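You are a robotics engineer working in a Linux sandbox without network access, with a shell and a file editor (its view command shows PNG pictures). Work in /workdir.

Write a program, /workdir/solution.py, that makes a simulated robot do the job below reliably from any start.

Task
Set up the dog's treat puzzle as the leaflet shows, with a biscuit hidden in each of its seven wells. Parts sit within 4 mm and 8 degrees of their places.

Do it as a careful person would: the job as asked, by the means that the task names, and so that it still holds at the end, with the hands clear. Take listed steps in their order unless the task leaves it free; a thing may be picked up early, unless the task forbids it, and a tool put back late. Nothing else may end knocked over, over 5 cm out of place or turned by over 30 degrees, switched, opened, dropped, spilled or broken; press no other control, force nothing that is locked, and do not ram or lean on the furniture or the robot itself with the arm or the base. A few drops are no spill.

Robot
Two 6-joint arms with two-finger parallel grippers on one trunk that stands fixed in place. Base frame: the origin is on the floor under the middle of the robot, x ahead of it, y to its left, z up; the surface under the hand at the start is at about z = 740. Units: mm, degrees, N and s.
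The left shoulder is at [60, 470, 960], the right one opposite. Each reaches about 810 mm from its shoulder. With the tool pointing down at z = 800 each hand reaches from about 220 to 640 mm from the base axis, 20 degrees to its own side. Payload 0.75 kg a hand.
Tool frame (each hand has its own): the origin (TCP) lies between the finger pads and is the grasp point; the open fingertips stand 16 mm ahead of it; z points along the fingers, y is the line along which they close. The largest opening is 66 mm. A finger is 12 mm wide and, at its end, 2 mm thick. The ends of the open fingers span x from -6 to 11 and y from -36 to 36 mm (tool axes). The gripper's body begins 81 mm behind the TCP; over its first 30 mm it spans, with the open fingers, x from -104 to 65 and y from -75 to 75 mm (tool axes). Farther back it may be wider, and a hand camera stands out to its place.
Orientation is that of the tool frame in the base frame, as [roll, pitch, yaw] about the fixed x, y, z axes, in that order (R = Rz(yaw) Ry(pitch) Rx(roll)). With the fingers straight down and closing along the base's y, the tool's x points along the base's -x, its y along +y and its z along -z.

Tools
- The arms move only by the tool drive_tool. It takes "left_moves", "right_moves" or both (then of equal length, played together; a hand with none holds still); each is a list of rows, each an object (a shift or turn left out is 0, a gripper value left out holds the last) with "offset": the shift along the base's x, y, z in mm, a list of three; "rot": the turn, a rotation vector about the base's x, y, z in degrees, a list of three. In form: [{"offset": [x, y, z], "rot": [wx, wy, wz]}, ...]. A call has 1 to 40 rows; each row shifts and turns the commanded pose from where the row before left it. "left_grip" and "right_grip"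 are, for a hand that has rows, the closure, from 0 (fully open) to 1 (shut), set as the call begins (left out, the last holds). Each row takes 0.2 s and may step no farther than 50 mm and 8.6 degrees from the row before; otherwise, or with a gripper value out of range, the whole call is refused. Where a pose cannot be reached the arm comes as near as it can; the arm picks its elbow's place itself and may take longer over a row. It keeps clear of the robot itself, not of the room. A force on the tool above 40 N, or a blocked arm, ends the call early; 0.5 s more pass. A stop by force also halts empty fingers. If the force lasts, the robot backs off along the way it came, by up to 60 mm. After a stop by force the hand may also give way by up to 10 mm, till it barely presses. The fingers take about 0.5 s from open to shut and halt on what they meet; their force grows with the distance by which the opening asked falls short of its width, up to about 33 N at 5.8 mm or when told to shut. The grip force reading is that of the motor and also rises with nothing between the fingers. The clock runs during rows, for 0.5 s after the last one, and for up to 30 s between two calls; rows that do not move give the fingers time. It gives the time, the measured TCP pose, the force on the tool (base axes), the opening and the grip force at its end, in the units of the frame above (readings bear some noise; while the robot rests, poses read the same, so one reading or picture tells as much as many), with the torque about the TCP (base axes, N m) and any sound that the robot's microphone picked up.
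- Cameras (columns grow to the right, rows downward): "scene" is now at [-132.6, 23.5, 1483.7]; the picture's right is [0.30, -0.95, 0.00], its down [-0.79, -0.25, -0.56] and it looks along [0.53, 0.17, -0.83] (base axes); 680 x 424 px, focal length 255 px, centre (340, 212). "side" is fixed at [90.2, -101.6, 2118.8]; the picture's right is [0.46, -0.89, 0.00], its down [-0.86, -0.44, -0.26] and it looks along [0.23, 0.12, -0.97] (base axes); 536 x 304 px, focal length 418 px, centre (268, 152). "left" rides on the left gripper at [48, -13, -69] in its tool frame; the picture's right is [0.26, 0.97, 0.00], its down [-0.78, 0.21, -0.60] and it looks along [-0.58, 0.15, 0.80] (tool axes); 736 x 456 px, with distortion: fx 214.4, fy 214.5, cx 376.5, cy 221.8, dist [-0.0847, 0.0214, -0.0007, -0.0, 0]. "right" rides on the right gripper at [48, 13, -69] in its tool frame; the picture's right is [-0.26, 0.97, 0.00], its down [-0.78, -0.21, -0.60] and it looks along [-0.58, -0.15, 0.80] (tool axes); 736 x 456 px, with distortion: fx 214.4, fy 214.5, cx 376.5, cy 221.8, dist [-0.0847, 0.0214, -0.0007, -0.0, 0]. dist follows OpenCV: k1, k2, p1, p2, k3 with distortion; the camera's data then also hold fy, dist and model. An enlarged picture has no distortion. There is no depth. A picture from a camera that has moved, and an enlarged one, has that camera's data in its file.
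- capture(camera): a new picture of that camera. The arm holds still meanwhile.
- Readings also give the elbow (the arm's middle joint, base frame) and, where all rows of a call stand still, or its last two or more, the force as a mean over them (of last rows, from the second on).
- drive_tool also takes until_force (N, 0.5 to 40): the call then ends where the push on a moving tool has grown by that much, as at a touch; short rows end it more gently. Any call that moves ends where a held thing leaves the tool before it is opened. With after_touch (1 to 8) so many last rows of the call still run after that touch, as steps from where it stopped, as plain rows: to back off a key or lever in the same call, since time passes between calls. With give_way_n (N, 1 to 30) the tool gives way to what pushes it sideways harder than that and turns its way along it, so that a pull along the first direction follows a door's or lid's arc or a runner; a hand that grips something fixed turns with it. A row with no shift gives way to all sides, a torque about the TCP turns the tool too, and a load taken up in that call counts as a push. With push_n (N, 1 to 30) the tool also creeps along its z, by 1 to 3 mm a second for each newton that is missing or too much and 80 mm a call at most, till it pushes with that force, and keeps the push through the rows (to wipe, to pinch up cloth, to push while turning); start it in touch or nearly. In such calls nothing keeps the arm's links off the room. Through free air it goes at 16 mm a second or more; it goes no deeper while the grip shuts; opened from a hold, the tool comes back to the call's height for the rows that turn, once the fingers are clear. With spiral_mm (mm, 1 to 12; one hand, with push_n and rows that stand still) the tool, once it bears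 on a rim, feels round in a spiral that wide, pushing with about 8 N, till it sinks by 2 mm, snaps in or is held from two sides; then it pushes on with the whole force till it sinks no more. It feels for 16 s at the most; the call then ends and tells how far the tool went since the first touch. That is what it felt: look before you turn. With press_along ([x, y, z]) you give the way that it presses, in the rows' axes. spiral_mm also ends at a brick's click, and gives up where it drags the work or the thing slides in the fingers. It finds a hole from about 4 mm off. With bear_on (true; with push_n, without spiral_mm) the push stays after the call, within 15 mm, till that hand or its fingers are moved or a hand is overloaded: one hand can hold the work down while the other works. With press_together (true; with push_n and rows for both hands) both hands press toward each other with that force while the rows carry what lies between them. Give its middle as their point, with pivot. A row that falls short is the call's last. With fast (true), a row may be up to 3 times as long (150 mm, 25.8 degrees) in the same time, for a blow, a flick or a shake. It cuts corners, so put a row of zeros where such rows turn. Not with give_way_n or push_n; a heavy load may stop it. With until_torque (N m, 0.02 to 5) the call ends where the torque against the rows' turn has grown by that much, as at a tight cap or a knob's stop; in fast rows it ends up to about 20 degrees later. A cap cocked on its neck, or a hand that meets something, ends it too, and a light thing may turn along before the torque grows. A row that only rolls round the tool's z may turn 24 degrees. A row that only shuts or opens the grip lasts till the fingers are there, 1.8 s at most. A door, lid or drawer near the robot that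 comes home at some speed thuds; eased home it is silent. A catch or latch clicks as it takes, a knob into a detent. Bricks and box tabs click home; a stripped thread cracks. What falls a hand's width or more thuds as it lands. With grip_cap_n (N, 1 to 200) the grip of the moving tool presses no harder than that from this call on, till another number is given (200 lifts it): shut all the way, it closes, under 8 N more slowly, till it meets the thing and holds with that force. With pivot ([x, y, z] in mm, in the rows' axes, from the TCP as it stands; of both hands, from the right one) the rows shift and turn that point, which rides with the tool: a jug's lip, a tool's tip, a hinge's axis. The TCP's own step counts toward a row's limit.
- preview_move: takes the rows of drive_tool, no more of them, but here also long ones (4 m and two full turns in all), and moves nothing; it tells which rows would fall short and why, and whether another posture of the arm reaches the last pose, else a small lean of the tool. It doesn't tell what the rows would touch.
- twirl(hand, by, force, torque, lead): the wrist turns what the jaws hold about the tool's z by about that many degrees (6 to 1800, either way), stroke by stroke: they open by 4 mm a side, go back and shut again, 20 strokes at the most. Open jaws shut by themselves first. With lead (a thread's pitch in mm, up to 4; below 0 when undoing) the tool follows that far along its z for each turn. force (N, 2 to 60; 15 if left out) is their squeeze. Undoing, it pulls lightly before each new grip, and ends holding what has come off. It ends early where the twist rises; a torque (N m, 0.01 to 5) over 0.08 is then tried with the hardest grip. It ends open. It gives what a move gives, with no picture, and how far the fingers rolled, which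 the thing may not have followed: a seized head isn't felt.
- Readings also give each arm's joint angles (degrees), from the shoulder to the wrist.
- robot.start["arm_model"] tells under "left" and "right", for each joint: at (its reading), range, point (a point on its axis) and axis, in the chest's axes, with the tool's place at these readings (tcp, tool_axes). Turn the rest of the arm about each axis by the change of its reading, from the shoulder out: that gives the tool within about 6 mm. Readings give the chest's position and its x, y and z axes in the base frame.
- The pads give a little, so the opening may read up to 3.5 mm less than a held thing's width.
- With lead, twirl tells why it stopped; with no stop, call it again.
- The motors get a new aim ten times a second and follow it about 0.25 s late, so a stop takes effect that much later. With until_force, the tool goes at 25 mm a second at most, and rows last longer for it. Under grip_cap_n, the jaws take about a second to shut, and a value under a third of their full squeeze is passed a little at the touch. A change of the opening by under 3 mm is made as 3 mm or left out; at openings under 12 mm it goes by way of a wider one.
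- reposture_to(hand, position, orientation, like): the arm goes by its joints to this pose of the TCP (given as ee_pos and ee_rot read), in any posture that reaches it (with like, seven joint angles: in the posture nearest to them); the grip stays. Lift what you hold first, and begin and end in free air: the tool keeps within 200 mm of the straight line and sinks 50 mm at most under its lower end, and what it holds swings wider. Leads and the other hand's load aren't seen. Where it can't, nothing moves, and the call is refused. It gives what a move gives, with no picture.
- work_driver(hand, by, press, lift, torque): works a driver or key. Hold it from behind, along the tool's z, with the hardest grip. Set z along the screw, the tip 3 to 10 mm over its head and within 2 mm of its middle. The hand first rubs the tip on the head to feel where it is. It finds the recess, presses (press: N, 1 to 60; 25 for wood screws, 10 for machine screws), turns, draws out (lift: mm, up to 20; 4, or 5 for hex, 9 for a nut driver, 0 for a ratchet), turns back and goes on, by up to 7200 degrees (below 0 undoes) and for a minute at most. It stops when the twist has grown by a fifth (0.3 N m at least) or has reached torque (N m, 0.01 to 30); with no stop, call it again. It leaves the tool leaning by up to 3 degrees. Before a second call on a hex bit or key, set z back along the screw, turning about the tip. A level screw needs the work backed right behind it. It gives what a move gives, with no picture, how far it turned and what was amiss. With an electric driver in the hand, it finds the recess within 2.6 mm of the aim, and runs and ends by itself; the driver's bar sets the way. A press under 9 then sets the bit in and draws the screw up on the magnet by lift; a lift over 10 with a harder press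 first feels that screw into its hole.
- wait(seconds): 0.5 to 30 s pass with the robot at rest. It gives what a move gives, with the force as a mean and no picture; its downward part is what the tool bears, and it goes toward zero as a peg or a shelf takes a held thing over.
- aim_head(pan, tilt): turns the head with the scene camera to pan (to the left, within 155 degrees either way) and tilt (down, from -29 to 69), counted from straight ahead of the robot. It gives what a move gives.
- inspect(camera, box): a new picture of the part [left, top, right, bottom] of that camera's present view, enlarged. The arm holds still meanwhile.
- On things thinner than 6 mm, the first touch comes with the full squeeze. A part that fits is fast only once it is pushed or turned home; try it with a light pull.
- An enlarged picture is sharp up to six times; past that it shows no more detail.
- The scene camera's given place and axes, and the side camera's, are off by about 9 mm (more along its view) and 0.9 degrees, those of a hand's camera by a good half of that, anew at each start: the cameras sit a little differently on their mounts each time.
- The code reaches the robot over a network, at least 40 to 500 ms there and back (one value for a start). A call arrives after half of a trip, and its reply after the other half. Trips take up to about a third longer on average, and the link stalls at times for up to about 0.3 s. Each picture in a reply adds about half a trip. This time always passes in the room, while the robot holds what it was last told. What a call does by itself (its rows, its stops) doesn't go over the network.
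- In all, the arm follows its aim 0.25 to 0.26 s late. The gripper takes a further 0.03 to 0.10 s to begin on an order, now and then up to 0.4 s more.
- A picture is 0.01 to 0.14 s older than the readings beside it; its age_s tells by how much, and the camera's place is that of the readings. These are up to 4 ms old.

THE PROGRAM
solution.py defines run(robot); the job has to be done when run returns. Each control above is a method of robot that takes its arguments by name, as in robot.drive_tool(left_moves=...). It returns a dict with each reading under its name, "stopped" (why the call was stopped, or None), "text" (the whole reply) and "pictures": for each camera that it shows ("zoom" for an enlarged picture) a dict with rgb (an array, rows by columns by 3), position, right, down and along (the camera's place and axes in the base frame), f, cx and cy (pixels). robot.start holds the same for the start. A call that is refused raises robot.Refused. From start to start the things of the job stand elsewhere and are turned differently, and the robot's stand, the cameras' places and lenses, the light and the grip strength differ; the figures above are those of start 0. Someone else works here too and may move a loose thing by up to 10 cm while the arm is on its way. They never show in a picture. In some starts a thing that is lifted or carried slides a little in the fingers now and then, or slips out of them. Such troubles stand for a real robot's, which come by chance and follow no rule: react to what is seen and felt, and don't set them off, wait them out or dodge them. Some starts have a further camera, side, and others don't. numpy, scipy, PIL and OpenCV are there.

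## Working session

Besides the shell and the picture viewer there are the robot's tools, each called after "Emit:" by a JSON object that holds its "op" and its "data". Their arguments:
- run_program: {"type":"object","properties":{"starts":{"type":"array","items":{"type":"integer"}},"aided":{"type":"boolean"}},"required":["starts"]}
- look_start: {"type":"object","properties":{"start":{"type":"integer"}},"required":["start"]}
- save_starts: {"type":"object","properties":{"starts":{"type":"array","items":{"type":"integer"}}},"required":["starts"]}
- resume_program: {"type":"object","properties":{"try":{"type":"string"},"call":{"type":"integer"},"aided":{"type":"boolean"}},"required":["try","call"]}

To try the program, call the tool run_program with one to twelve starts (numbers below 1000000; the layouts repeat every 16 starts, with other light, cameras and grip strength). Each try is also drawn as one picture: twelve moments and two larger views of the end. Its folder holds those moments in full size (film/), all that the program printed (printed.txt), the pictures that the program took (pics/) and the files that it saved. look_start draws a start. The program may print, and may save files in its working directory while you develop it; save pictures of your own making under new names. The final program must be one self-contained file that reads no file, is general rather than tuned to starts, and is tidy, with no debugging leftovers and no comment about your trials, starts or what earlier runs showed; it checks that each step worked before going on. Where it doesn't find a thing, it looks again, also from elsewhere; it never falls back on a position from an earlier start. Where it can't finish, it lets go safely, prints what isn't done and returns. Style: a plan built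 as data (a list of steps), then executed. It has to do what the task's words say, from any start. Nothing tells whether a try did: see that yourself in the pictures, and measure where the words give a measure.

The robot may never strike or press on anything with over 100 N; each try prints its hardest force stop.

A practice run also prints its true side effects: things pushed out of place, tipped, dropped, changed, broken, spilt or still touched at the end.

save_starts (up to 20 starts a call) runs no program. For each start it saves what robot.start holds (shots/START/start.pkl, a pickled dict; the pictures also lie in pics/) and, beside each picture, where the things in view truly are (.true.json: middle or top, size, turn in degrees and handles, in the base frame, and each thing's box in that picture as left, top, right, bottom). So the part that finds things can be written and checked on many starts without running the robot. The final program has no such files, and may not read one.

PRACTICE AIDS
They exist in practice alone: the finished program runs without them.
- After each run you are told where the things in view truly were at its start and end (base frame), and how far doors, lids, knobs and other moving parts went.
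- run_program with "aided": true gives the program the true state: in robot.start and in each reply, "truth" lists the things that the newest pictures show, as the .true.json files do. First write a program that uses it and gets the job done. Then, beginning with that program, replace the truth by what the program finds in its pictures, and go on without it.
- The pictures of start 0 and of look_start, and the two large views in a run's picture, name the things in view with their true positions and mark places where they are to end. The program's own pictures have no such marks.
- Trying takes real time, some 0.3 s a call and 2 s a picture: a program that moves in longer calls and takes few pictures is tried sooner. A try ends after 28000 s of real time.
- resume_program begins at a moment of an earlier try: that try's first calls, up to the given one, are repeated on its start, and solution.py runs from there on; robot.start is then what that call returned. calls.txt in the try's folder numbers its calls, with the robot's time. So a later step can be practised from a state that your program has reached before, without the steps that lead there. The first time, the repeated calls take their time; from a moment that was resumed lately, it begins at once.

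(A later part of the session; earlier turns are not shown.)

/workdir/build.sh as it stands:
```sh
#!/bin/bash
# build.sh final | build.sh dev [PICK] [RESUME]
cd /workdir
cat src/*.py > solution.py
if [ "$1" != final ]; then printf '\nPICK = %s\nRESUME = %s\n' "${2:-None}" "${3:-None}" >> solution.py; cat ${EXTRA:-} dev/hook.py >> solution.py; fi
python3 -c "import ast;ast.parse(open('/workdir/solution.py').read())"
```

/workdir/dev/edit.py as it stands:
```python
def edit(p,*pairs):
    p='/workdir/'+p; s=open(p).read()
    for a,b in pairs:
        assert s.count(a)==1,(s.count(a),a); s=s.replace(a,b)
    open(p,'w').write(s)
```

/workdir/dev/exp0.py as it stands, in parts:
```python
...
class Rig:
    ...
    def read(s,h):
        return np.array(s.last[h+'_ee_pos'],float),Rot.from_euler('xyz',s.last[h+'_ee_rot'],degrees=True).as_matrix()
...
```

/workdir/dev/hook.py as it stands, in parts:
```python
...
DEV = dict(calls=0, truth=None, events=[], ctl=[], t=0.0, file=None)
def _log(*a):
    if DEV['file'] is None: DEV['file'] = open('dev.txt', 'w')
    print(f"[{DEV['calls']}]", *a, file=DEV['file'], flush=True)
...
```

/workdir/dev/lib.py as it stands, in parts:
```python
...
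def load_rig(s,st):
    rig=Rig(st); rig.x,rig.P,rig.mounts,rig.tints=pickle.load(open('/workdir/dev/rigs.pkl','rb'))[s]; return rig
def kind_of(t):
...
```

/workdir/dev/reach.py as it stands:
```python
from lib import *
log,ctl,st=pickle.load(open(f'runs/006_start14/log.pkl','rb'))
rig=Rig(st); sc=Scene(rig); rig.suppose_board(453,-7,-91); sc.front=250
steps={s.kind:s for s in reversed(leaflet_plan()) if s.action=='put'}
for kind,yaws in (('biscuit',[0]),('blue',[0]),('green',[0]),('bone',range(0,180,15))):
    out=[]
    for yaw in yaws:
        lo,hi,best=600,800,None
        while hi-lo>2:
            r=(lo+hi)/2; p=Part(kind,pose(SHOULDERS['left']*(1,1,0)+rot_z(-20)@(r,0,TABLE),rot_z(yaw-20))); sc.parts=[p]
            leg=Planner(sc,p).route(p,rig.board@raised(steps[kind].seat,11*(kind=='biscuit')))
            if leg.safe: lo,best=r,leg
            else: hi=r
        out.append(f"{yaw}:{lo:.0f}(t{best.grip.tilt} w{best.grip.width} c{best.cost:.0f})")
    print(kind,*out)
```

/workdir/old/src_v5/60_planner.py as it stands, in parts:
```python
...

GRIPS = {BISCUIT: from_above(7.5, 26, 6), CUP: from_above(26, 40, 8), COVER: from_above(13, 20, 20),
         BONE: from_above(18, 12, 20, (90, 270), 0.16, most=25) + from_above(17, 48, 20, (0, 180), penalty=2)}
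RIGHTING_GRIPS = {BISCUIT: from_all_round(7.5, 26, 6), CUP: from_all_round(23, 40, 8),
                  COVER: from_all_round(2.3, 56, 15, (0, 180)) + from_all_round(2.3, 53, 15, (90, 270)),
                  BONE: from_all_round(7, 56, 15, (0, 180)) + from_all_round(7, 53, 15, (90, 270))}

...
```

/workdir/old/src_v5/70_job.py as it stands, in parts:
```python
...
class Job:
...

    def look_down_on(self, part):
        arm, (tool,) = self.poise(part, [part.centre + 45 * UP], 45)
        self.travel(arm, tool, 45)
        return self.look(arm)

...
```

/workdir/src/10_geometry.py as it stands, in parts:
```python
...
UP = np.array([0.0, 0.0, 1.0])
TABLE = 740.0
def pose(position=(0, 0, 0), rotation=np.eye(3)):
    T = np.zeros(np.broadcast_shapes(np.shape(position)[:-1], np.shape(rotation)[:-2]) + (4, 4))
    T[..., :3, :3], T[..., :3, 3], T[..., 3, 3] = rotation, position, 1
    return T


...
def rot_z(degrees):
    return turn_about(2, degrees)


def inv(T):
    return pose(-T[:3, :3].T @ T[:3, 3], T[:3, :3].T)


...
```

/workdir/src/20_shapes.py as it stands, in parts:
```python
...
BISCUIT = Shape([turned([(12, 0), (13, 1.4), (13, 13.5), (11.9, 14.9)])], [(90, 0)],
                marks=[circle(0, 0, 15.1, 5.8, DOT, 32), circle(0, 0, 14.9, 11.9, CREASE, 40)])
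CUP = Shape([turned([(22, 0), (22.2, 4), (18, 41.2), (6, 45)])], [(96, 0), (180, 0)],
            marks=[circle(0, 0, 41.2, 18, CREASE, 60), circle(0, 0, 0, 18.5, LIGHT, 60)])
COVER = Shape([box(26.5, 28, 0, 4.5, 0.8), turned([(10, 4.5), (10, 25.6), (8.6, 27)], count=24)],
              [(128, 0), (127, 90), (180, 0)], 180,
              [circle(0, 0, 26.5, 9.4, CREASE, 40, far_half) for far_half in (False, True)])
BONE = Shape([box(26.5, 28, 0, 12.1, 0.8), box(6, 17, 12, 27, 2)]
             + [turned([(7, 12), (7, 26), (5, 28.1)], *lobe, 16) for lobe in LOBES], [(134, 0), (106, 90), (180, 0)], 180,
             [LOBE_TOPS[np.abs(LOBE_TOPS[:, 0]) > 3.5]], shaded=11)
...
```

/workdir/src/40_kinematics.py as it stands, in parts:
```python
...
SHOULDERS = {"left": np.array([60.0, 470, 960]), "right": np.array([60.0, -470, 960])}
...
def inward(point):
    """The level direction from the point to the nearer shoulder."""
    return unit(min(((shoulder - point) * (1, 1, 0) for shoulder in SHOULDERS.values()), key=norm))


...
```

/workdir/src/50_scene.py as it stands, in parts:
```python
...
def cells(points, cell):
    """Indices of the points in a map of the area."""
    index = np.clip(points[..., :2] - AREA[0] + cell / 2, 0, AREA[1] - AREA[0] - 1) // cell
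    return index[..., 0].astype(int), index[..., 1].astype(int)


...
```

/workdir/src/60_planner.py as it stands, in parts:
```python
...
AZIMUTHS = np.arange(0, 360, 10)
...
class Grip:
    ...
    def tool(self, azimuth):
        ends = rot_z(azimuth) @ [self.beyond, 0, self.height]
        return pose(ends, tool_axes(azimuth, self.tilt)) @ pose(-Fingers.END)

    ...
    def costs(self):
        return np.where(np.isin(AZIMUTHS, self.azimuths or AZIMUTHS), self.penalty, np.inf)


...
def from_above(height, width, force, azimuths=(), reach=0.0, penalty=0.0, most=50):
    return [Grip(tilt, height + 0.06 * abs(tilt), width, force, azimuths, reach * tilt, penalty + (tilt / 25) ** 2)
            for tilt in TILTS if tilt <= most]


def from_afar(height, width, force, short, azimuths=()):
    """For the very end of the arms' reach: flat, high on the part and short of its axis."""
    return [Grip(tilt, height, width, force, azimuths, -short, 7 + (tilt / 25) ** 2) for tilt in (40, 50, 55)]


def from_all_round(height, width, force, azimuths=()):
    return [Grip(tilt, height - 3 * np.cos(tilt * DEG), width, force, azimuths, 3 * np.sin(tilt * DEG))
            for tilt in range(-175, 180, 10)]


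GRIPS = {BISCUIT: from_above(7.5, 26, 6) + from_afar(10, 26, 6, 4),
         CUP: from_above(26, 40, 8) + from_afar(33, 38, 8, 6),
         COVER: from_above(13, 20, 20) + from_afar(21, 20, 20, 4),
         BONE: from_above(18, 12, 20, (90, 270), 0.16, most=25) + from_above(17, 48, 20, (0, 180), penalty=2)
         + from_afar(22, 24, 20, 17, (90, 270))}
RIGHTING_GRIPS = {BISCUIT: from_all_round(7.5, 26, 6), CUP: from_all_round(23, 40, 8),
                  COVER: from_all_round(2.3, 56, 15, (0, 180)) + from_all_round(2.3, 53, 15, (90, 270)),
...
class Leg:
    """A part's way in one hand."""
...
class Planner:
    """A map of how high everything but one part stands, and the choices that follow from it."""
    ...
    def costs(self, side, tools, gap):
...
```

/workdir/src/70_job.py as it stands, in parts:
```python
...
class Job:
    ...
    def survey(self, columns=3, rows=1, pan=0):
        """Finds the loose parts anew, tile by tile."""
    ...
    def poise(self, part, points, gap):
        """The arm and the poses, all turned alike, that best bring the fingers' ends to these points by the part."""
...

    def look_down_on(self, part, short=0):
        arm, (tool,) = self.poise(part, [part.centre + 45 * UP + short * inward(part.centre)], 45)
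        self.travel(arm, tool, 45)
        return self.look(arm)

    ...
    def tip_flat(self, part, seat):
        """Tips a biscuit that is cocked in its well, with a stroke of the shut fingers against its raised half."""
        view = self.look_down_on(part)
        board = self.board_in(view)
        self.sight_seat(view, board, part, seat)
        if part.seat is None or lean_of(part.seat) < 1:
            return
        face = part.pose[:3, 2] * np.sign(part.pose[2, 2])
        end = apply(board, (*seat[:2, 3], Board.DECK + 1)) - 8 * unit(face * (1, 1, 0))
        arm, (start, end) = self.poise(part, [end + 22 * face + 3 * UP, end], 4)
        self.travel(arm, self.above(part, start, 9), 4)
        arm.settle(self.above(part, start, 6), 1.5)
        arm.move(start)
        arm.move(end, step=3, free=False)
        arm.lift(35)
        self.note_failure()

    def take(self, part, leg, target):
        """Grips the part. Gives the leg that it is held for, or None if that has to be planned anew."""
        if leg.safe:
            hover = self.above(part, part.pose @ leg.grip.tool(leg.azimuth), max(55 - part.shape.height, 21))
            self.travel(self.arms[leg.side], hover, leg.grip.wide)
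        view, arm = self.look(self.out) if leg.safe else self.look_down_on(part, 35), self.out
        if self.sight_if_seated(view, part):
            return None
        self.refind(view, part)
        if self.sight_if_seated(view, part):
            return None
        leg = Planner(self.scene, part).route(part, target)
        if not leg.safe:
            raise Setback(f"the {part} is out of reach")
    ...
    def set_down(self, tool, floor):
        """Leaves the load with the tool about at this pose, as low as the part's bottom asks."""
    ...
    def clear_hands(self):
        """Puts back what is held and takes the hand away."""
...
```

```bash
cd /workdir && cat > dev/far.py <<'EOF'

# ================================================================ DEV: first set parts down at the end of the reach
FAR = [("blue", 748), ("orange", 753), ("bone", 735), ("biscuit", 741)]
def _far(job, kind, radius):
    best = []
    for part in [p for p in job.scene.loose if p.kind == kind]:
        pl = Planner(job.scene, part); room = 2 * cv2.distanceTransform(np.uint8(pl.bare & ~job.scene.mats), cv2.DIST_L2, 5)
        for side, shoulder in SHOULDERS.items():
            for grip in [g for g in GRIPS[part.shape] if g.beyond < -3]:
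                take = grip.costs + pl.costs(side, part.pose @ grip.tool(AZIMUTHS), grip.wide); az = AZIMUTHS[take.argmin()]
                for a in range(-30, 6, 5):
                    a *= np.sign(shoulder[1]); place = shoulder * (1, 1, 0) + rot_z(a) @ (radius, 0, TABLE)
                    if room[cells(place, 2)] < 60: continue
                    T = pose(place, rot_z(a - az))
                    best.append((Leg(take.min() + pl.costs(side, (T @ grip.tool(az))[None], grip.loose)[0], side, grip, az, T, False), part))
    if not best: return _log('FAR none', kind)
    leg, part = min(best, key=lambda x: x[0].cost)
    _log('FAR', kind, leg.cost, leg.side, leg.grip.tilt, leg.target[:3, 3])
    if leg.cost > 45: return
    route = Planner.route; Planner.route = lambda *a: leg
    try:
        for _ in range(2):
            if job.take(part, leg, None): break
        else: return
    finally: Planner.route = route
    job.set_down(leg.target @ inv(job.load.held), TABLE)
_stock = Job.take_stock
def _first_stock(self):
    Job.take_stock = _stock; _stock(self); self.survey()
    for todo in FAR:
        try: _far(self, *todo)
        except Setback: self.clear_hands()
    self.scene.failures.clear(); _stock(self)
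Job.take_stock = _first_stock
EOF
EXTRA=dev/far.py ./build.sh dev
```

```text
(no output)
```

Emit:
{"op": "run_program", "data": {"starts": [0,13], "aided": true}}

```text
start 0: the program ran to its end; ended at 1102 s after 591 calls; force stops 0; side effects: none; picture: runs/032_start0/film.png
truly, at the start (base frame, mm): dog puzzle board middle [458.0, -20.0, 759.0], turned -89.0 degrees; round dog biscuit middle [302.0, -101.0, 747.0], turned 102.0 degrees; round dog biscuit middle [527.0, -290.0, 754.0], turned -160.0 degrees; round dog biscuit middle [297.0, -40.0, 747.0], turned -101.0 degrees; round dog biscuit middle [456.0, -317.0, 754.0], turned -144.0 degrees; round dog biscuit middle [402.0, -280.0, 754.0], turned 90.0 degrees; round dog biscuit middle [337.0, -145.0, 747.0], turned -177.0 degrees; round dog biscuit middle [418.0, -236.0, 754.0], turned 137.0 degrees; blue sliding cover middle [296.0, 189.0, 759.0], turned 117.0 degrees; red sliding cover middle [586.0, 297.0, 759.0], turned -25.0 degrees; yellow sliding cover middle [298.0, 96.0, 753.0], turned 115.0 degrees; bone stop block middle [440.0, 300.0, 761.0], turned -91.0 degrees; green hiding cup middle [597.0, 100.0, 762.0], turned -91.0 degrees; orange hiding cup middle [360.0, 445.0, 762.0], turned -4.0 degrees; orange hiding cup middle [601.0, -141.0, 762.0], turned -91.0 degrees; green hiding cup middle [280.0, -264.0, 762.0], turned 30.0 degrees
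truly, at the end (base frame, mm): dog puzzle board middle [458.0, -21.0, 759.0], turned -89.0 degrees; round dog biscuit middle [414.0, 59.0, 757.0], turned 165.0 degrees; round dog biscuit middle [502.0, 12.0, 757.0], turned -100.0 degrees; round dog biscuit middle [501.0, 76.0, 757.0], turned -72.0 degrees; round dog biscuit middle [503.0, -53.0, 757.0], turned -122.0 degrees; round dog biscuit middle [414.0, -50.0, 757.0], turned 69.0 degrees; round dog biscuit middle [797.0, 348.0, 747.0], turned -137.0 degrees; round dog biscuit middle [413.0, 5.0, 757.0], turned 118.0 degrees; blue sliding cover middle [804.0, -336.0, 753.0], turned 11.0 degrees; red sliding cover middle [586.0, 297.0, 759.0], turned -25.0 degrees; yellow sliding cover middle [298.0, 96.0, 753.0], turned 115.0 degrees; bone stop block middle [440.0, 300.0, 761.0], turned -91.0 degrees; green hiding cup middle [597.0, 100.0, 762.0], turned -91.0 degrees; orange hiding cup middle [360.0, 445.0, 762.0], turned -4.0 degrees; orange hiding cup middle [817.0, -531.0, 762.0], turned 165.0 degrees; green hiding cup middle [280.0, -264.0, 762.0], turned 30.0 degrees
Setback: the biscuit is out of reach
Setback: the biscuit is out of reach
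Setback: the biscuit is out of reach
Setback: the biscuit is out of reach
Setback: the biscuit is out of reach
Setback: the biscuit is out of reach
Setback: the biscuit is out of reach
Setback: the biscuit is out of reach
Setback: the biscuit is out of reach
Setback: the biscuit is out of reach
Setback: the biscuit is out of reach
Setback: the biscuit is out of reach
Setback: the biscuit is out of reach
Stopped: no way was found to put the biscuit to (96.0, 46.0) on the board. Not done: put the biscuit to (96.0, 46.0) on the board; put the blue cover to (80.3, -43.0) on the board; slide the blue cover to (-81.0, -43.0) on the board; put the red cover to (80.3, -43.0) on the board; slide the red cover to (-27.8, -43.0) on the board; put the yellow cover to (80.3, -43.0) on the board; slide the yellow cover to (25.2, -43.0) on the board; put the bone block to (80.3, -43.0) on the board; put the green cup to (-96.0, 46.0) on the board; put the orange cup to (-32.0, 46.0) on the board; put the orange cup to (32.0, 46.0) on the board; put the green cup to (96.0, 46.0) on the board

start 13: the program ran to its end; ended at 1247 s after 599 calls; force stops 0; side effects: none; picture: runs/032_start13/film.png
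truly, at the start (base frame, mm): dog puzzle board middle [475.0, -13.0, 759.0], turned -83.0 degrees; round dog biscuit middle [328.0, -59.0, 747.0], turned -17.0 degrees; round dog biscuit middle [399.0, -491.0, 747.0], turned 17.0 degrees; round dog biscuit middle [302.0, -130.0, 747.0], turned -116.0 degrees; round dog biscuit middle [274.0, -264.0, 747.0], turned -23.0 degrees; round dog biscuit middle [402.0, -280.0, 754.0], turned 90.0 degrees; round dog biscuit middle [395.0, -386.0, 752.0], turned -177.0 degrees; round dog biscuit middle [441.0, -545.0, 747.0], turned 139.0 degrees; blue sliding cover middle [487.0, 180.0, 760.0], turned 25.0 degrees; red sliding cover middle [310.0, 201.0, 760.0], turned -116.0 degrees; yellow sliding cover middle [319.0, 76.0, 753.0], turned -5.0 degrees; bone stop block middle [465.0, 461.0, 754.0], turned -98.0 degrees; green hiding cup middle [557.0, 292.0, 769.0], turned -9.0 degrees; orange hiding cup middle [638.0, 392.0, 762.0], turned -68.0 degrees; orange hiding cup middle [536.0, -378.0, 769.0], turned 39.0 degrees; green hiding cup middle [552.0, -215.0, 769.0], turned 76.0 degrees
truly, at the end (base frame, mm): dog puzzle board middle [475.0, -14.0, 759.0], turned -83.0 degrees; round dog biscuit middle [508.0, 88.0, 757.0], turned 0.0 degrees; round dog biscuit middle [434.0, -46.0, 757.0], turned 35.0 degrees; round dog biscuit middle [421.0, 63.0, 757.0], turned -27.0 degrees; round dog biscuit middle [532.0, -105.0, 757.0], turned -109.0 degrees; round dog biscuit middle [515.0, 25.0, 757.0], turned 108.0 degrees; round dog biscuit middle [524.0, -41.0, 757.0], turned -59.0 degrees; round dog biscuit middle [428.0, 8.0, 757.0], turned 126.0 degrees; blue sliding cover middle [813.0, 331.0, 753.0], turned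 -10.0 degrees; red sliding cover middle [310.0, 201.0, 760.0], turned -116.0 degrees; yellow sliding cover middle [319.0, 76.0, 753.0], turned -5.0 degrees; bone stop block middle [465.0, 461.0, 754.0], turned -98.0 degrees; green hiding cup middle [557.0, 292.0, 769.0], turned -9.0 degrees; orange hiding cup middle [815.0, 529.0, 762.0], turned 18.0 degrees; orange hiding cup middle [536.0, -378.0, 769.0], turned 39.0 degrees; green hiding cup middle [552.0, -215.0, 769.0], turned 76.0 degrees
Setback: the blue cover is out of reach
Setback: the blue cover is out of reach
Setback: the blue cover is out of reach
Setback: the blue cover is out of reach
Setback: the blue cover is out of reach
Setback: the blue cover is out of reach
Setback: the blue cover is out of reach
Setback: the blue cover is out of reach
Setback: the blue cover is out of reach
Setback: the blue cover is out of reach
Setback: the blue cover is out of reach
Setback: the blue cover is out of reach
Setback: the blue cover is out of reach
Stopped: no way was found to put the blue cover to (80.3, -43.0) on the board. Not done: put the blue cover to (80.3, -43.0) on the board; slide the blue cover to (-81.0, -43.0) on the board; put the red cover to (80.3, -43.0) on the board; slide the red cover to (-27.8, -43.0) on the board; put the yellow cover to (80.3, -43.0) on the board; slide the yellow cover to (25.2, -43.0) on the board; put the bone block to (80.3, -43.0) on the board; put the green cup to (-96.0, 46.0) on the board; put the orange cup to (-32.0, 46.0) on the board; put the orange cup to (32.0, 46.0) on the board; put the green cup to (96.0, 46.0) on the board
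```

```bash
cd /workdir; for r in 032_start13 032_start0; do echo == $r; grep -v "   board" runs/$r/dev.txt | awk '/FAR/{n=14} n-->0' | grep -E "FAR|gap|track|move|REPLY" | cut -c1-175 | tail -n +1 | head -24; grep -B3 -m1 "SETBACK.*out of reach" runs/$r/dev.txt | cut -c1-175; done
```

```text
== 032_start13
[33] FAR blue 20.19632212924578 left 50 [796.6 340.1 740. ]
[37]   track blue 0.79 at [-190.6   35.2    6.5] lean 0.3 yaw -72.4 true [-190.1   35.4    6.5] tilt 0 yaw -72
[37]   track blue 0.55 at [-189.5   35.5    6.9] lean 1.2 yaw 17.3 true [-190.1   35.4    6.5] tilt 0 yaw -72
[38]   move left [-1.   2.5 -4.1  0.8  0.   0.2] -> [-0.6  0.5 -0.9 -0.3  1.   0.1] F [-3.4  3.6  2.3]
[39]   move left [  0.6  -0.5 -11.2   0.3  -1.   -0.1] -> [ 0.4 -0.8  0.3 -0.1 -0.5 -0.5] F [0.1 0.3 2.7]
[40]   gap 0 -> 19.5 force 19.3 moved [-0.8  0.2 -1.5]
[42]   track blue 0.88 at [-307.2  364.8   15.1] lean 0.9 yaw 73.5 true [-306.8  365.1   17.5] tilt 1 yaw 73
[43]   move left [ 1.5 -1.9 -9.9 -0.  -0.4 -0.2] -> [ 0.9  0.4  0.6 -0.3 -0.8 -0.3] F [-11.    1.3   3.9]
[46] FAR orange 17.00116858511684 left 50 [810.1 535.6 740. ]
[50]   track orange 0.83 at [-380.3  212.1   -1. ] lean 0.3 yaw 82.6 true [-382.1  211.1   -0.5] tilt 0
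[51]   move left [  0.1   0.8 -20.8  -0.4   0.1  -0.1] -> [ 3.4 -0.5  4.9  1.1 -1.   0.4] F [ 0.7 -0.6  2. ]
[52]   move left [-3.4  0.5 -4.9 -1.1  1.  -0.4] -> [-0.5  1.2 -2.6  3.1  0.7  0.4] F [-5.2 -0.9  1.7]
[53]   move left [ 0.5 -1.2  2.6 -3.1 -0.7 -0.4] -> [-0.2 -0.5 -1.6  2.3  0.2  0.1] F [ 3.4 -0.3  0.9]
[54]   gap 0 -> 37.1 force 7.2 moved [-1.3 -1.3 -0.9]
[56]   track orange 0.85 at [-497.   405.7   20.7] lean 0.9 yaw -12.3 true [-496.5  403.5   23.5] tilt 2
[57]   move left [ -0.8   0.3 -15.4   0.1   0.2  -0.2] -> [-1.1  0.2 -2.   0.3  0.   0.1] F [-3.2 -0.6  2.6]
[60] FAR bone inf right -20 [ 783.8 -342.4  740. ]
[60] FAR biscuit inf right 40 [ 789.7 -341.3  740. ]
[61]   gap 52.2 -> 52.3 force 0.1 moved [0.  1.3 0.5]
[63]   gap 66.0 -> 65.9 force 0.0 moved [1.  0.5 5.6]
[65] reposture [ 0.   0.1 -0.7  0.   0.2 -0.2] time_s: 169.7 | left_ee_pos: [258.1, 519.3, 1017.0] | left_ee_rot: [-179.9, -0.3, 179.8] | left_wrist_force: [-4.0, -0.1, -4.1] 
[77]   track biscuit 0.87 at [  28.1 -150.6   -2.4] lean 0.2 yaw 82.6 true [  27.7 -151.5   -0.5] tilt 0
[217] TAKE blue 0.80 at [-297.1  339.7   27.1] lean 173.4 yaw 6.5 None tilt None cost inf final False
[218]   follow left [733.3 335.3 824.2] -> [ 0.   1.6 -2.3  0.2 -0.2 -0.1] q [-11.  57.  50.   0.  37.  -2.]
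[219]   found blue 0.87 at [-304.1  367.9   -2.2] lean 0.0 yaw 72.9 true [-304.6  366.9   -0.5] tilt 0 yaw 73
[219] SETBACK the blue cover is out of reach
== 032_start0
[33] FAR blue 20.524203935066428 right 50 [ 796.6 -340.1  740. ]
[38]   track blue 0.76 at [-210.2 -160.5    5.9] lean 8.6 yaw 26.9 true [-211.8 -158.3    5.5] tilt 10 yaw 26
[38]   track blue 0.51 at [-212.2 -163.1    5. ] lean 7.0 yaw -63.9 true [-211.8 -158.3    5.5] tilt 10 yaw 26
[39]   move right [ 2.2 -4.4  1.7  0.2 -1.4  1.2] -> [-0.5 -0.6 -1.7  0.3  0.7  1.6] F [-4.7 -7.   3.3]
[40]   move right [  0.5   0.6 -11.3  -0.3  -0.7  -1.6] -> [ 2.9 -0.8  0.2 -3.2 -2.5 -1.2] F [-2.4 -6.7  1.7]
[41]   move right [-2.9  0.8 -0.2  3.2  2.5  1.2] -> [ 1.1  0.3  1.6 -2.8 -1.8 -1.3] F [-4.1 -7.2  2.1]
[42]   move right [-1.1 -0.3 -1.6  2.8  1.8  1.3] -> [ 0.8  0.2 -0.6 -2.5 -2.3 -0.8] F [4.2 5.9 1.6]
[43]   move right [-0.8 -0.2  0.6  2.5  2.3  0.8] -> [ 1.   0.5  1.3 -2.2 -1.6 -1. ] F [-4.  -4.4  1.3]
[44]   gap 0 -> 19.2 force 19.1 moved [ 0.1  0.5 -0.1]
[51] FAR orange 16.971084068494314 right 50 [ 810.1 -535.6  740. ]
[55]   track orange 0.83 at [120.7 141.6  -1.4] lean 0.6 yaw -89.9 true [123.5 140.9  -0.5] tilt 0
[56]   move right [-1.1 -3.4 -3.8  0.   0.6 -0.1] -> [ 1.8 -0.3 -1.7 -1.5  0.1 -0.7] F [-8.3 -1.2  1.8]
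[57]   move right [ -1.8   0.3 -16.4   1.5  -0.1   0.7] -> [-0.   0.1  3.   2.2  0.1 -0.1] F [-13.1  -2.9   4.6]
[58]   move right [ 0.  -0.1 -3.  -2.2 -0.1  0.1] -> [ 1.2 -0.4 -0.1  1.  -0.1 -0.4] F [-8.8 -3.9  3.3]
[59]   gap 0 -> 35.9 force 5.5 moved [ 0.4  0.4 -0.2]
[61]   track orange 0.85 at [510.7 355.   10.7] lean 0.7 yaw -14.9 true [515.2 348.1  13.5] tilt 2
[62]   move right [ 3.  -1.1 -5.8 -0.2 -0.9 -0.1] -> [-0.1 -0.2 -0.6 -0.1 -0.7 -0.2] F [1.4 0.8 1.8]
[65] FAR bone inf left -20 [783.8 342.4 740. ]
[65] FAR biscuit 35.93313273154718 left 50 [789.7 341.3 740. ]
[71]   track biscuit 0.80 at [ 125.3 -120.6   -0.7] lean 0.5 yaw -89.9 true [ 122.9 -123.2   -0.5] tilt 0
[72]   move left [ -0.   -0.2 -11.2  -0.3  -0.4  -0.1] -> [ 0.8 -1.3  2.  -0.6 -0.4 -0.2] F [-1.   3.5  3.7]
[73]   move left [-0.8  1.3 -2.   0.6  0.4  0.2] -> [-1.1  0.5 -1.   0.4  0.1 -0.1] F [-2.6  4.4  3.4]
[74]   gap 0 -> 25.0 force 8.3 moved [ 0.3 -1.   0.4]
[77]   track biscuit 0.88 at [-365.3  336.8   16.6] lean 0.6 yaw -50.0 true [-363.2  337.4   20.6] tilt 1
[201]   follow left [775.6 343.5 805.9] -> [-1.   0.5  0.   0.   0.  -0.2] q [-9. 62. 50. -3. 18.  2.]
[202]   tumbled biscuit 0.03 at [-406.3  315.1   11.9] lean 89.3 yaw 0.3 true [-363.   345.4   -0.5] tilt 0
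[202]   found biscuit 0.80 at [-363.6  345.6   -3.9] lean 0.0 yaw 89.8 true [-363.   345.4   -0.5] tilt 0
[202] SETBACK the biscuit is out of reach
```

```bash
cd /workdir && grep -v "   board" runs/032_start13/dev.txt | awk '/STEP 7/{f=1} f' | grep -E "found blue|gap 0|track|move|REPLY|TOOK" | cut -c1-175 | head -22; echo; grep -v "   board" runs/032_start0/dev.txt | awk '/STEP 6/{f=1} f' | grep -E "found bis|gap 0|track|move|REPLY|TOOK" | cut -c1-175 | head -20
```

```text
[219]   found blue 0.87 at [-304.1  367.9   -2.2] lean 0.0 yaw 72.9 true [-304.6  366.9   -0.5] tilt 0 yaw 73
[220]   gap 51.9 -> 51.9 force 0.0 moved [-1.6  0.7 -3.5]
[222]   gap 66.0 -> 65.9 force 0.0 moved [0.5 0.2 2.2]
[234]   found blue 0.87 at [-304.9  367.3   -1.8] lean 0.1 yaw 73.1 true [-304.6  366.9   -0.5] tilt 0 yaw 73
[236]   track blue 0.87 at [-305.   365.8   -1.3] lean 0.2 yaw 73.1 true [-304.6  366.9   -0.5] tilt 0 yaw 73
[236]   track blue 0.66 at [-303.9  366.1   -1.3] lean 1.4 yaw -17.6 true [-304.6  366.9   -0.5] tilt 0 yaw 73
[237]   move left [ -1.2   1.3 -12.3  -0.1  -0.2  -0. ] -> [ 1.2 -0.1  3.7 -0.8 -0.3 -0.8] F [-9.2 -0.7  4.5]
[238]   move left [-1.2  0.1 -3.7  0.8  0.3  0.8] -> [ 0.3 -0.3  1.3  0.1  0.2 -0.7] F [-2.2  0.7  2.3]
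[239]   gap 0 -> 0.0 force 4.8 moved [-0.4  0.8 -1.1]
[240]   gap 37 -> 37.1 force 0.0 moved [ 0.5 -1.2  0.9]
[240] TOOK None
[242]   found blue 0.86 at [-301.9  376.8   -1.5] lean 0.1 yaw 73.6 true [-301.2  377.5   -0.5] tilt 0 yaw 73
[243]   gap 44.1 -> 44.1 force 0.0 moved [ 0.4 -0.4  1.9]
[245]   gap 66.0 -> 65.9 force 0.1 moved [ 1.1 -0.8  5.5]
[274]   found blue 0.87 at [-302.2  378.8   -3. ] lean 0.0 yaw 73.3 true [-301.2  377.5   -0.5] tilt 0 yaw 73
[275]   gap 52.2 -> 52.3 force 0.0 moved [-0.4 -0.5 -2.3]
[277]   gap 66.0 -> 65.9 force 0.0 moved [-0.5 -0.5  0.2]
[306]   found blue 0.87 at [-301.9  376.8   -1.8] lean 0.0 yaw 73.4 true [-301.2  377.5   -0.5] tilt 0 yaw 73
[307]   gap 66.0 -> 65.9 force 0.0 moved [ 0.  -0.3 -0.4]
[309]   gap 66.0 -> 65.9 force 0.1 moved [-0.1 -0.1  0.6]
[338]   found blue 0.86 at [-301.8  376.7   -1.7] lean 0.0 yaw 73.5 true [-301.2  377.5   -0.5] tilt 0 yaw 73
[339]   gap 66.0 -> 65.9 force 0.0 moved [ 0.4 -0.1  0.3]

[193]   found biscuit 0.76 at [-364.8  337.9   -3.8] lean 0.0 yaw 89.8 true [-364.1  338.4   -0.5] tilt 0
[195]   track biscuit 0.87 at [-365.   338.5   -3.8] lean 0.2 yaw 89.8 true [-364.1  338.4   -0.5] tilt 0
[196]   move left [-5.1  0.   0.6 -0.3 -0.3 -0.3] -> [-0.7 -0.2  0.4  0.8  2.9  0. ] F [ 3.8 -0.3 -3.9]
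[197]   move left [  0.7   0.2 -11.4  -0.8  -2.9  -0. ] -> [0.2 1.8 0.3 1.1 1.9 0.5] F [-6.1  1.4  3.6]
[198]   move left [-0.2 -1.8 -0.3 -1.1 -1.9 -0.5] -> [0.6 0.5 0.7 1.  1.7 0.1] F [-3.7  0.2  2.4]
[199]   gap 0 -> 0.0 force 26.3 moved [0.5 0.5 0.2]
[200]   gap 43 -> 42.9 force 0.1 moved [ 0.4  0.4 -0. ]
[200] TOOK None
[202]   found biscuit 0.80 at [-363.6  345.6   -3.9] lean 0.0 yaw 89.8 true [-363.   345.4   -0.5] tilt 0
[203]   gap 49.9 -> 49.9 force 0.2 moved [-0.1  0.3  1. ]
[205]   gap 66.0 -> 65.8 force 0.1 moved [ 0.3 -1.1  0.8]
[234]   found biscuit 0.78 at [-363.1  346.5   -4.4] lean 0.0 yaw 89.8 true [-363.   345.4   -0.5] tilt 0
[235]   gap 52.0 -> 52.0 force 0.0 moved [-0.8 -0.1 -1.2]
[237]   gap 66.0 -> 65.8 force 0.1 moved [-0.8 -0.5  0.4]
[266]   found biscuit 0.79 at [-364.3  346.2   -3.7] lean 0.0 yaw 89.8 true [-363.   345.4   -0.5] tilt 0
[267]   gap 50.9 -> 51.0 force 0.0 moved [-0.  -0.2 -0.2]
[269]   gap 66.0 -> 65.8 force 0.0 moved [ 0.3 -0.1  1. ]
[298]   found biscuit 0.77 at [-363.8  346.4   -3.9] lean 0.0 yaw 89.8 true [-363.   345.4   -0.5] tilt 0
[299]   gap 52.0 -> 52.0 force 0.1 moved [ 0.1 -0.4 -0. ]
[301]   gap 66.0 -> 65.8 force 0.0 moved [ 0.3 -0.   1.1]
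```

```bash
cd /workdir && cat > /tmp/e.py <<'EOF'
import sys,re; sys.path.insert(0,'/workdir/dev')
from edit import edit
s=open('/workdir/src/60_planner.py').read()
edit('src/60_planner.py',(s[s.index('def from_afar'):s.index('def from_all_round')],''),
(s[s.index('GRIPS = {BISCUIT: from_above'):s.index('RIGHTING_GRIPS = ')],'''GRIPS = {BISCUIT: from_above(7.5, 26, 6), CUP: from_above(26, 40, 8), COVER: from_above(13, 20, 20),
         BONE: [*from_above(18, 12, 20, (90, 270), 0.16, most=25),          # by its shaft
                *from_above(17, 48, 20, (0, 180), penalty=2),               # by its ends
                *from_above(5.5, 53, 20, (90, 270), -0.2, penalty=8)]}      # by its plate, for when it lies far off
'''))
edit('src/70_job.py',
('''    def look_down_on(self, part, short=0):
        arm, (tool,) = self.poise(part, [part.centre + 45 * UP + short * inward(part.centre)], 45)
''','''    def look_down_on(self, part):
        arm, (tool,) = self.poise(part, [part.centre + 45 * UP], 45)
'''),('self.look_down_on(part, 35)','self.look_down_on(part)'))
EOF
python3 /tmp/e.py; python3 dev/reach.py | tail -1; diff -r old/src_v5 src | grep -c '^[<>]'; sed -i 's/^FAR = .*/FAR = [("bone", 715)]/; s/if g.beyond < -3\]/if g.beyond < -3 and g.width > 50]/' dev/far.py; EXTRA=dev/far.py ./build.sh dev "(13,)"
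```

```text
bone 0:745(t50 w48 c13) 15:738(t50 w48 c12) 30:717(t50 w48 c12) 45:688(t50 w53 c25) 60:720(t50 w53 c24) 75:742(t50 w53 c24) 90:750(t50 w53 c25) 105:742(t50 w53 c24) 120:720(t50 w53 c24) 135:688(t50 w53 c25) 150:717(t50 w48 c12) 165:738(t50 w48 c12)
53
```

Emit:
{"op": "run_program", "data": {"starts": [4,10,15], "aided": true}}

```text
start 4: the program ran to its end; ended at 253 s after 98 calls; force stops 0; side effects: none; picture: runs/033_start4/film.png
truly, at the start (base frame, mm): dog puzzle board middle [561.0, -120.0, 759.0], turned -91.0 degrees; round dog biscuit middle [456.0, -577.0, 747.0], turned 113.0 degrees; round dog biscuit middle [631.0, -626.0, 747.0], turned -8.0 degrees; round dog biscuit middle [446.0, -357.0, 754.0], turned -34.0 degrees; round dog biscuit middle [408.0, -163.0, 747.0], turned -165.0 degrees; round dog biscuit middle [502.0, -380.0, 754.0], turned 90.0 degrees; round dog biscuit middle [648.0, -286.0, 754.0], turned 116.0 degrees; round dog biscuit middle [474.0, -488.0, 752.0], turned 84.0 degrees; blue sliding cover middle [725.0, 202.0, 753.0], turned 13.0 degrees; red sliding cover middle [587.0, 82.0, 760.0], turned -3.0 degrees; yellow sliding cover middle [421.0, 98.0, 760.0], turned 29.0 degrees; bone stop block middle [540.0, 195.0, 761.0], turned -90.0 degrees; green hiding cup middle [624.0, 310.0, 762.0], turned 159.0 degrees; orange hiding cup middle [479.0, 321.0, 762.0], turned 21.0 degrees; orange hiding cup middle [385.0, -350.0, 762.0], turned 89.0 degrees; green hiding cup middle [655.0, -458.0, 769.0], turned -61.0 degrees
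truly, at the end (base frame, mm): dog puzzle board middle [561.0, -120.0, 759.0], turned -91.0 degrees; round dog biscuit middle [456.0, -577.0, 747.0], turned 113.0 degrees; round dog biscuit middle [631.0, -626.0, 747.0], turned -8.0 degrees; round dog biscuit middle [446.0, -357.0, 754.0], turned -34.0 degrees; round dog biscuit middle [408.0, -163.0, 747.0], turned -165.0 degrees; round dog biscuit middle [502.0, -380.0, 754.0], turned 90.0 degrees; round dog biscuit middle [648.0, -286.0, 754.0], turned 116.0 degrees; round dog biscuit middle [474.0, -488.0, 752.0], turned 84.0 degrees; blue sliding cover middle [725.0, 202.0, 753.0], turned 13.0 degrees; red sliding cover middle [587.0, 82.0, 760.0], turned -3.0 degrees; yellow sliding cover middle [421.0, 98.0, 760.0], turned 29.0 degrees; bone stop block middle [517.0, -200.0, 782.0], turned 89.0 degrees; green hiding cup middle [624.0, 310.0, 762.0], turned 159.0 degrees; orange hiding cup middle [479.0, 321.0, 762.0], turned 21.0 degrees; orange hiding cup middle [385.0, -350.0, 762.0], turned 89.0 degrees; green hiding cup middle [655.0, -458.0, 769.0], turned -61.0 degrees

start 10: the program ran to its end; ended at 277 s after 91 calls; force stops 0; side effects: none; picture: runs/033_start10/film.png
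truly, at the start (base frame, mm): dog puzzle board middle [453.0, -7.0, 759.0], turned -91.0 degrees; round dog biscuit middle [386.0, -531.0, 747.0], turned 127.0 degrees; round dog biscuit middle [311.0, -120.0, 747.0], turned -135.0 degrees; round dog biscuit middle [704.0, -335.0, 747.0], turned 165.0 degrees; round dog biscuit middle [499.0, -241.0, 754.0], turned -175.0 degrees; round dog biscuit middle [404.0, -278.0, 754.0], turned 88.0 degrees; round dog biscuit middle [580.0, -196.0, 752.0], turned -145.0 degrees; round dog biscuit middle [542.0, -261.0, 754.0], turned 66.0 degrees; blue sliding cover middle [664.0, 307.0, 753.0], turned -42.0 degrees; red sliding cover middle [483.0, 201.0, 760.0], turned -10.0 degrees; yellow sliding cover middle [297.0, 324.0, 759.0], turned -21.0 degrees; bone stop block middle [484.0, 308.0, 761.0], turned -136.0 degrees; green hiding cup middle [388.0, 406.0, 762.0], turned -169.0 degrees; orange hiding cup middle [557.0, 177.0, 769.0], turned 139.0 degrees; orange hiding cup middle [281.0, -342.0, 762.0], turned -153.0 degrees; green hiding cup middle [511.0, -547.0, 762.0], turned 137.0 degrees
truly, at the end (base frame, mm): dog puzzle board middle [453.0, -7.0, 759.0], turned -91.0 degrees; round dog biscuit middle [386.0, -531.0, 747.0], turned 127.0 degrees; round dog biscuit middle [311.0, -120.0, 747.0], turned -135.0 degrees; round dog biscuit middle [704.0, -335.0, 747.0], turned 165.0 degrees; round dog biscuit middle [499.0, -241.0, 754.0], turned -175.0 degrees; round dog biscuit middle [404.0, -278.0, 754.0], turned 88.0 degrees; round dog biscuit middle [580.0, -196.0, 752.0], turned -145.0 degrees; round dog biscuit middle [542.0, -261.0, 754.0], turned 66.0 degrees; blue sliding cover middle [664.0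, 307.0, 753.0], turned -42.0 degrees; red sliding cover middle [483.0, 201.0, 760.0], turned -10.0 degrees; yellow sliding cover middle [297.0, 324.0, 759.0], turned -21.0 degrees; bone stop block middle [407.0, -87.0, 782.0], turned 89.0 degrees; green hiding cup middle [388.0, 406.0, 762.0], turned -169.0 degrees; orange hiding cup middle [557.0, 177.0, 769.0], turned 139.0 degrees; orange hiding cup middle [281.0, -342.0, 762.0], turned -153.0 degrees; green hiding cup middle [511.0, -547.0, 762.0], turned 137.0 degrees

start 15: the program ran to its end; ended at 255 s after 96 calls; force stops 0; side effects: none; picture: runs/033_start15/film.png
truly, at the start (base frame, mm): dog puzzle board middle [450.0, -110.0, 759.0], turned -90.0 degrees; round dog biscuit middle [277.0, -447.0, 747.0], turned -28.0 degrees; round dog biscuit middle [563.0, -524.0, 747.0], turned -125.0 degrees; round dog biscuit middle [354.0, -371.0, 754.0], turned 107.0 degrees; round dog biscuit middle [532.0, -288.0, 754.0], turned -49.0 degrees; round dog biscuit middle [402.0, -380.0, 754.0], turned 90.0 degrees; round dog biscuit middle [632.0, -304.0, 747.0], turned -70.0 degrees; round dog biscuit middle [676.0, -487.0, 747.0], turned -94.0 degrees; blue sliding cover middle [519.0, 131.0, 760.0], turned 77.0 degrees; red sliding cover middle [518.0, 218.0, 760.0], turned -178.0 degrees; yellow sliding cover middle [310.0, -129.0, 753.0], turned -17.0 degrees; bone stop block middle [413.0, 213.0, 761.0], turned -70.0 degrees; green hiding cup middle [377.0, 299.0, 762.0], turned -53.0 degrees; orange hiding cup middle [301.0, -22.0, 762.0], turned -37.0 degrees; orange hiding cup middle [344.0, -272.0, 768.0], turned 166.0 degrees; green hiding cup middle [619.0, -167.0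, 762.0], turned 175.0 degrees
truly, at the end (base frame, mm): dog puzzle board middle [450.0, -110.0, 759.0], turned -90.0 degrees; round dog biscuit middle [277.0, -447.0, 747.0], turned -28.0 degrees; round dog biscuit middle [563.0, -524.0, 747.0], turned -125.0 degrees; round dog biscuit middle [354.0, -371.0, 754.0], turned 107.0 degrees; round dog biscuit middle [532.0, -288.0, 754.0], turned -49.0 degrees; round dog biscuit middle [402.0, -380.0, 754.0], turned 90.0 degrees; round dog biscuit middle [632.0, -304.0, 747.0], turned -70.0 degrees; round dog biscuit middle [676.0, -487.0, 747.0], turned -94.0 degrees; blue sliding cover middle [519.0, 131.0, 760.0], turned 77.0 degrees; red sliding cover middle [518.0, 218.0, 760.0], turned -178.0 degrees; yellow sliding cover middle [310.0, -129.0, 753.0], turned -17.0 degrees; bone stop block middle [406.0, -192.0, 782.0], turned 90.0 degrees; green hiding cup middle [377.0, 299.0, 762.0], turned -53.0 degrees; orange hiding cup middle [301.0, -22.0, 762.0], turned -37.0 degrees; orange hiding cup middle [344.0, -272.0, 768.0], turned 166.0 degrees; green hiding cup middle [619.0, -167.0, 762.0], turned 175.0 degrees
```

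```bash
cd /workdir && for r in 4 10 15; do grep -E "FAR|TAKE|TOOK|FIT|gap 0|SETBACK|SEAT" runs/033_start$r/dev.txt | cut -c1-150; echo; done; diff -r old/src_v5 src
```

```text
[33] FAR bone 13.455434220091046 left 40 [775. 470. 740.]
[33] TAKE bone 0.92 at [-314.6  -26.4    7.3] lean 0.1 yaw 0.9 left tilt 40 cost 13.5 final False
[41]   gap 0 -> 52.1 force 18.1 moved [-0.1 -0.3 -0. ]
[41] TOOK ('left', 40, 270, 13.5, False)
[60] TAKE bone 0.96 at [-600.3  199.5    0. ] lean 0.0 yaw 1.0 left tilt 40 cost 14.9 final False
[70]   gap 0 -> 52.1 force 18.8 moved [ 0.2 -0.1  0.1]
[70] TOOK ('left', 40, 270, 15.0, False)
[77] TAKE bone 0.83 at [ -25.5 -140.8    2.8] lean 5.0 yaw -78.4 right tilt 0 cost 0.3 final True
[86]   gap 0 -> 13.0 force 17.8 moved [-0.6 -0.3 -0.4]
[86] TOOK ('right', 0, 90, 0.3, True)
[91] FIT bone True 5
[94] SEAT bone (array([ 80.5, -43.2]), 0)

[33] FAR bone 17.731300316903983 left 35 [764.1 345.8 740. ]
[33] TAKE bone 0.80 at [-314.8   23.7    7.2] lean 0.1 yaw -44.6 left tilt 35 cost 17.7 final False
[39]   gap 0 -> 52.1 force 19.4 moved [1.4 0.  0.4]
[39] TOOK ('left', 35, 270, 17.7, False)
[58] TAKE bone 0.73 at [-365.6  296.1    0.1] lean 0.1 yaw -9.3 left tilt 35 cost 17.2 final False
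[65]   gap 0 -> 51.9 force 20.3 moved [ 0.3  0.9 -0.4]
[65] TOOK ('left', 40, 270, 18.2, False)
[71] TAKE bone 0.85 at [ -27.3 -144.3    0.3] lean 0.2 yaw -88.3 right tilt 0 cost 0.2 final True
[79]   gap 0 -> 12.9 force 20.6 moved [-0.1  0.3 -0.2]
[79] TOOK ('right', 0, 90, 0.2, True)
[84] FIT bone True 5
[87] SEAT bone (array([ 81.8, -42.9]), 0)

[33] FAR bone 15.68513934092844 left 35 [731.9 225.5 740. ]
[33] TAKE bone 0.92 at [-322.5  -37.1    7.3] lean 0.1 yaw 19.8 left tilt 35 cost 15.7 final False
[39]   gap 0 -> 52.1 force 19.1 moved [-0.5  0.3 -1.4]
[39] TOOK ('left', 35, 270, 15.7, False)
[58] TAKE bone 0.98 at [-333.2  283.5    0.1] lean 0.1 yaw -20.2 left tilt 40 cost 18.8 final False
[68]   gap 0 -> 52.1 force 19.9 moved [-0.7  0.4 -0.2]
[68] TOOK ('left', 40, 270, 18.9, False)
[74] TAKE bone 0.82 at [-235.2  -81.6    8. ] lean 0.6 yaw 60.1 right tilt 25 cost 4.2 final True
[84]   gap 0 -> 13.1 force 18.6 moved [ 0.1 -0.4 -0.4]
[84] TOOK ('right', 25, 90, 2.8, True)
[89] FIT bone True 5
[92] SEAT bone (array([ 81.6, -43.7]), 0)

diff -r old/src_v5/40_kinematics.py src/40_kinematics.py
13a14,18
> def inward(point):
>     """The level direction from the point to the nearer shoulder."""
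>     return unit(min(((shoulder - point) * (1, 1, 0) for shoulder in SHOULDERS.values()), key=norm))
> 
> 
diff -r old/src_v5/50_scene.py src/50_scene.py
237,238c237,239
<         beside = (pixels + normals * (2 + 0.05 * np.sqrt(inside.sum())))[None, edges[:, 6] == COLOUR]
<         if inside.any() and beside.size:
---
>         aside = normals * (2 + 0.05 * np.sqrt(inside.sum()))
>         rim, dot = (edges[:, 6] == cue for cue in (COLOUR, DOT))
>         if inside.any() and rim.any():
240c241,245
<             stands_out = np.clip((np.median(colour[inside]) - sample(colour, beside)) / 0.15, 0, 1).mean()
---
>             stands_out = np.clip((np.median(colour[inside]) - sample(colour, (pixels + aside)[None, rim])) / 0.15, 0, 1).mean()
>             likeness = np.sqrt(stands_out) * min(fill / 0.6, 1)
>             if dot.any() and not self.on_board(part.centre):    # in the shade only its dot tells a biscuit from the wood
>                 within, without = sample(tracker.cues[DOT], np.array([pixels - aside, pixels + aside])[:, dot])
>                 likeness = max(likeness, 0.9 * np.clip((within - without) / 0.3, 0, 1).mean())
242c247
<             part.score = fit.match * np.sqrt(stands_out) * min(fill / 0.6, 1) * min(fit.count / 30, framed / 0.8, 1)
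---
>             part.score = fit.match * likeness * min(fit.count / 30, framed / 0.8, 1)
302c307
<             for i, j in peaks(np.float32(score), int(1.6 * size), 0.15, STOCK[name] + 4):
---
>             for i, j in peaks(np.float32(score), int(1.6 * size), 0.08 if view.name in SHOULDERS else 0.15, STOCK[name] + 4):
diff -r old/src_v5/60_planner.py src/60_planner.py
51c51,53
<          BONE: from_above(18, 12, 20, (90, 270), 0.16, most=25) + from_above(17, 48, 20, (0, 180), penalty=2)}
---
>          BONE: [*from_above(18, 12, 20, (90, 270), 0.16, most=25),          # by its shaft
>                 *from_above(17, 48, 20, (0, 180), penalty=2),               # by its ends
>                 *from_above(5.5, 53, 20, (90, 270), -0.2, penalty=8)]}      # by its plate, for when it lies far off
138c140
<         """Flat free places near that point, or else within both arms' reach, with the cost of being cramped there."""
---
>         """Flat free places near that point, or else within both arms' reach, with the cost of being cramped or near the edge."""
141c143
<         cramped = (np.clip(22 - room, 0, None) / 10) ** 2
---
>         cramped = (np.clip(22 - room, 0, None) / 10) ** 2 + np.clip(self.scene.front + 100 - self.places[..., 0], 0, None) / 50
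167,168c169
<         nearer = part.centre + 60 * unit(min((shoulder - part.centre for shoulder in SHOULDERS.values()), key=norm))
<         for near, good_enough in ((None, 2.5), (nearer, 14)):
---
>         for near, good_enough in ((None, 2.5), (part.centre + 60 * inward(part.centre), 14)):
200,201c201,204
<     def way(self, side, start, goal, points, least):
<         """Up, across and down: stretches of poses that keep the points clear of everything, and so high on a long way."""
---
>     def way(self, side, start, goal, points, least=0, ramp=0.0):
>         """Up, across and down: stretches of poses that keep the points clear of everything.
> 
>         A long way is at least so high. With a ramp the way stays low, and rises at that slope only where it must."""
206c209
<         inward = unit((SHOULDERS[side] - level[:, :3, 3]) * (1, 1, 0)) * np.sin(np.pi * share)[:, None]
---
>         bow = unit((SHOULDERS[side] - level[:, :3, 3]) * (1, 1, 0)) * np.sin(np.pi * share)[:, None]
210,213c213,217
<             across = pose(bend * inward) @ level
<             height = max((across[:, 2, 3] + self.depths(across, points)[-1]).max() + 10, least)
<             across[:, 2, 3] = np.maximum(across[:, 2, 3], height)
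<             ways.append((height + 0.5 * bend, across))
---
>             across = pose(bend * bow) @ level
>             heights = np.maximum(across[:, 2, 3] + self.depths(across, points)[-1] + 10, least)
>             apart = np.linalg.norm(across[:, None, :2, 3] - across[:, :2, 3], axis=2)
>             across[:, 2, 3] = np.maximum(across[:, 2, 3], (heights - ramp * np.clip(apart - 20, 0, None)).max(1))
>             ways.append((heights.max() + 0.5 * bend, across))
diff -r old/src_v5/70_job.py src/70_job.py
240a241
>         """An empty hand goes high. A load is carried low, so that it never has far to fall."""
245c246
<             arm.follow(*Planner(self.scene).way(arm.side, arm.tool, goal, points, 70), step=40, gap=gap)
---
>             arm.follow(*Planner(self.scene).way(arm.side, arm.tool, goal, points, least=70), step=40, gap=gap)
249c250
<             arm.follow(*Planner(self.scene, part).way(arm.side, arm.tool, goal, points, 0), step=28)
---
>             arm.follow(*Planner(self.scene, part).way(arm.side, arm.tool, goal, points, ramp=1.2), step=28)
```

```bash
cd /workdir && rm -rf old/src_v6 && cp -r src old/src_v6; sed -i 's/^TOPPLE = .*/TOPPLE = [("green", 100), ("orange", 100), None, ("green", 178), None]/' dev/topple.py; EXTRA=dev/topple.py ./build.sh dev "(14, 15, 16, 17)"
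```

```text
(no output)
```

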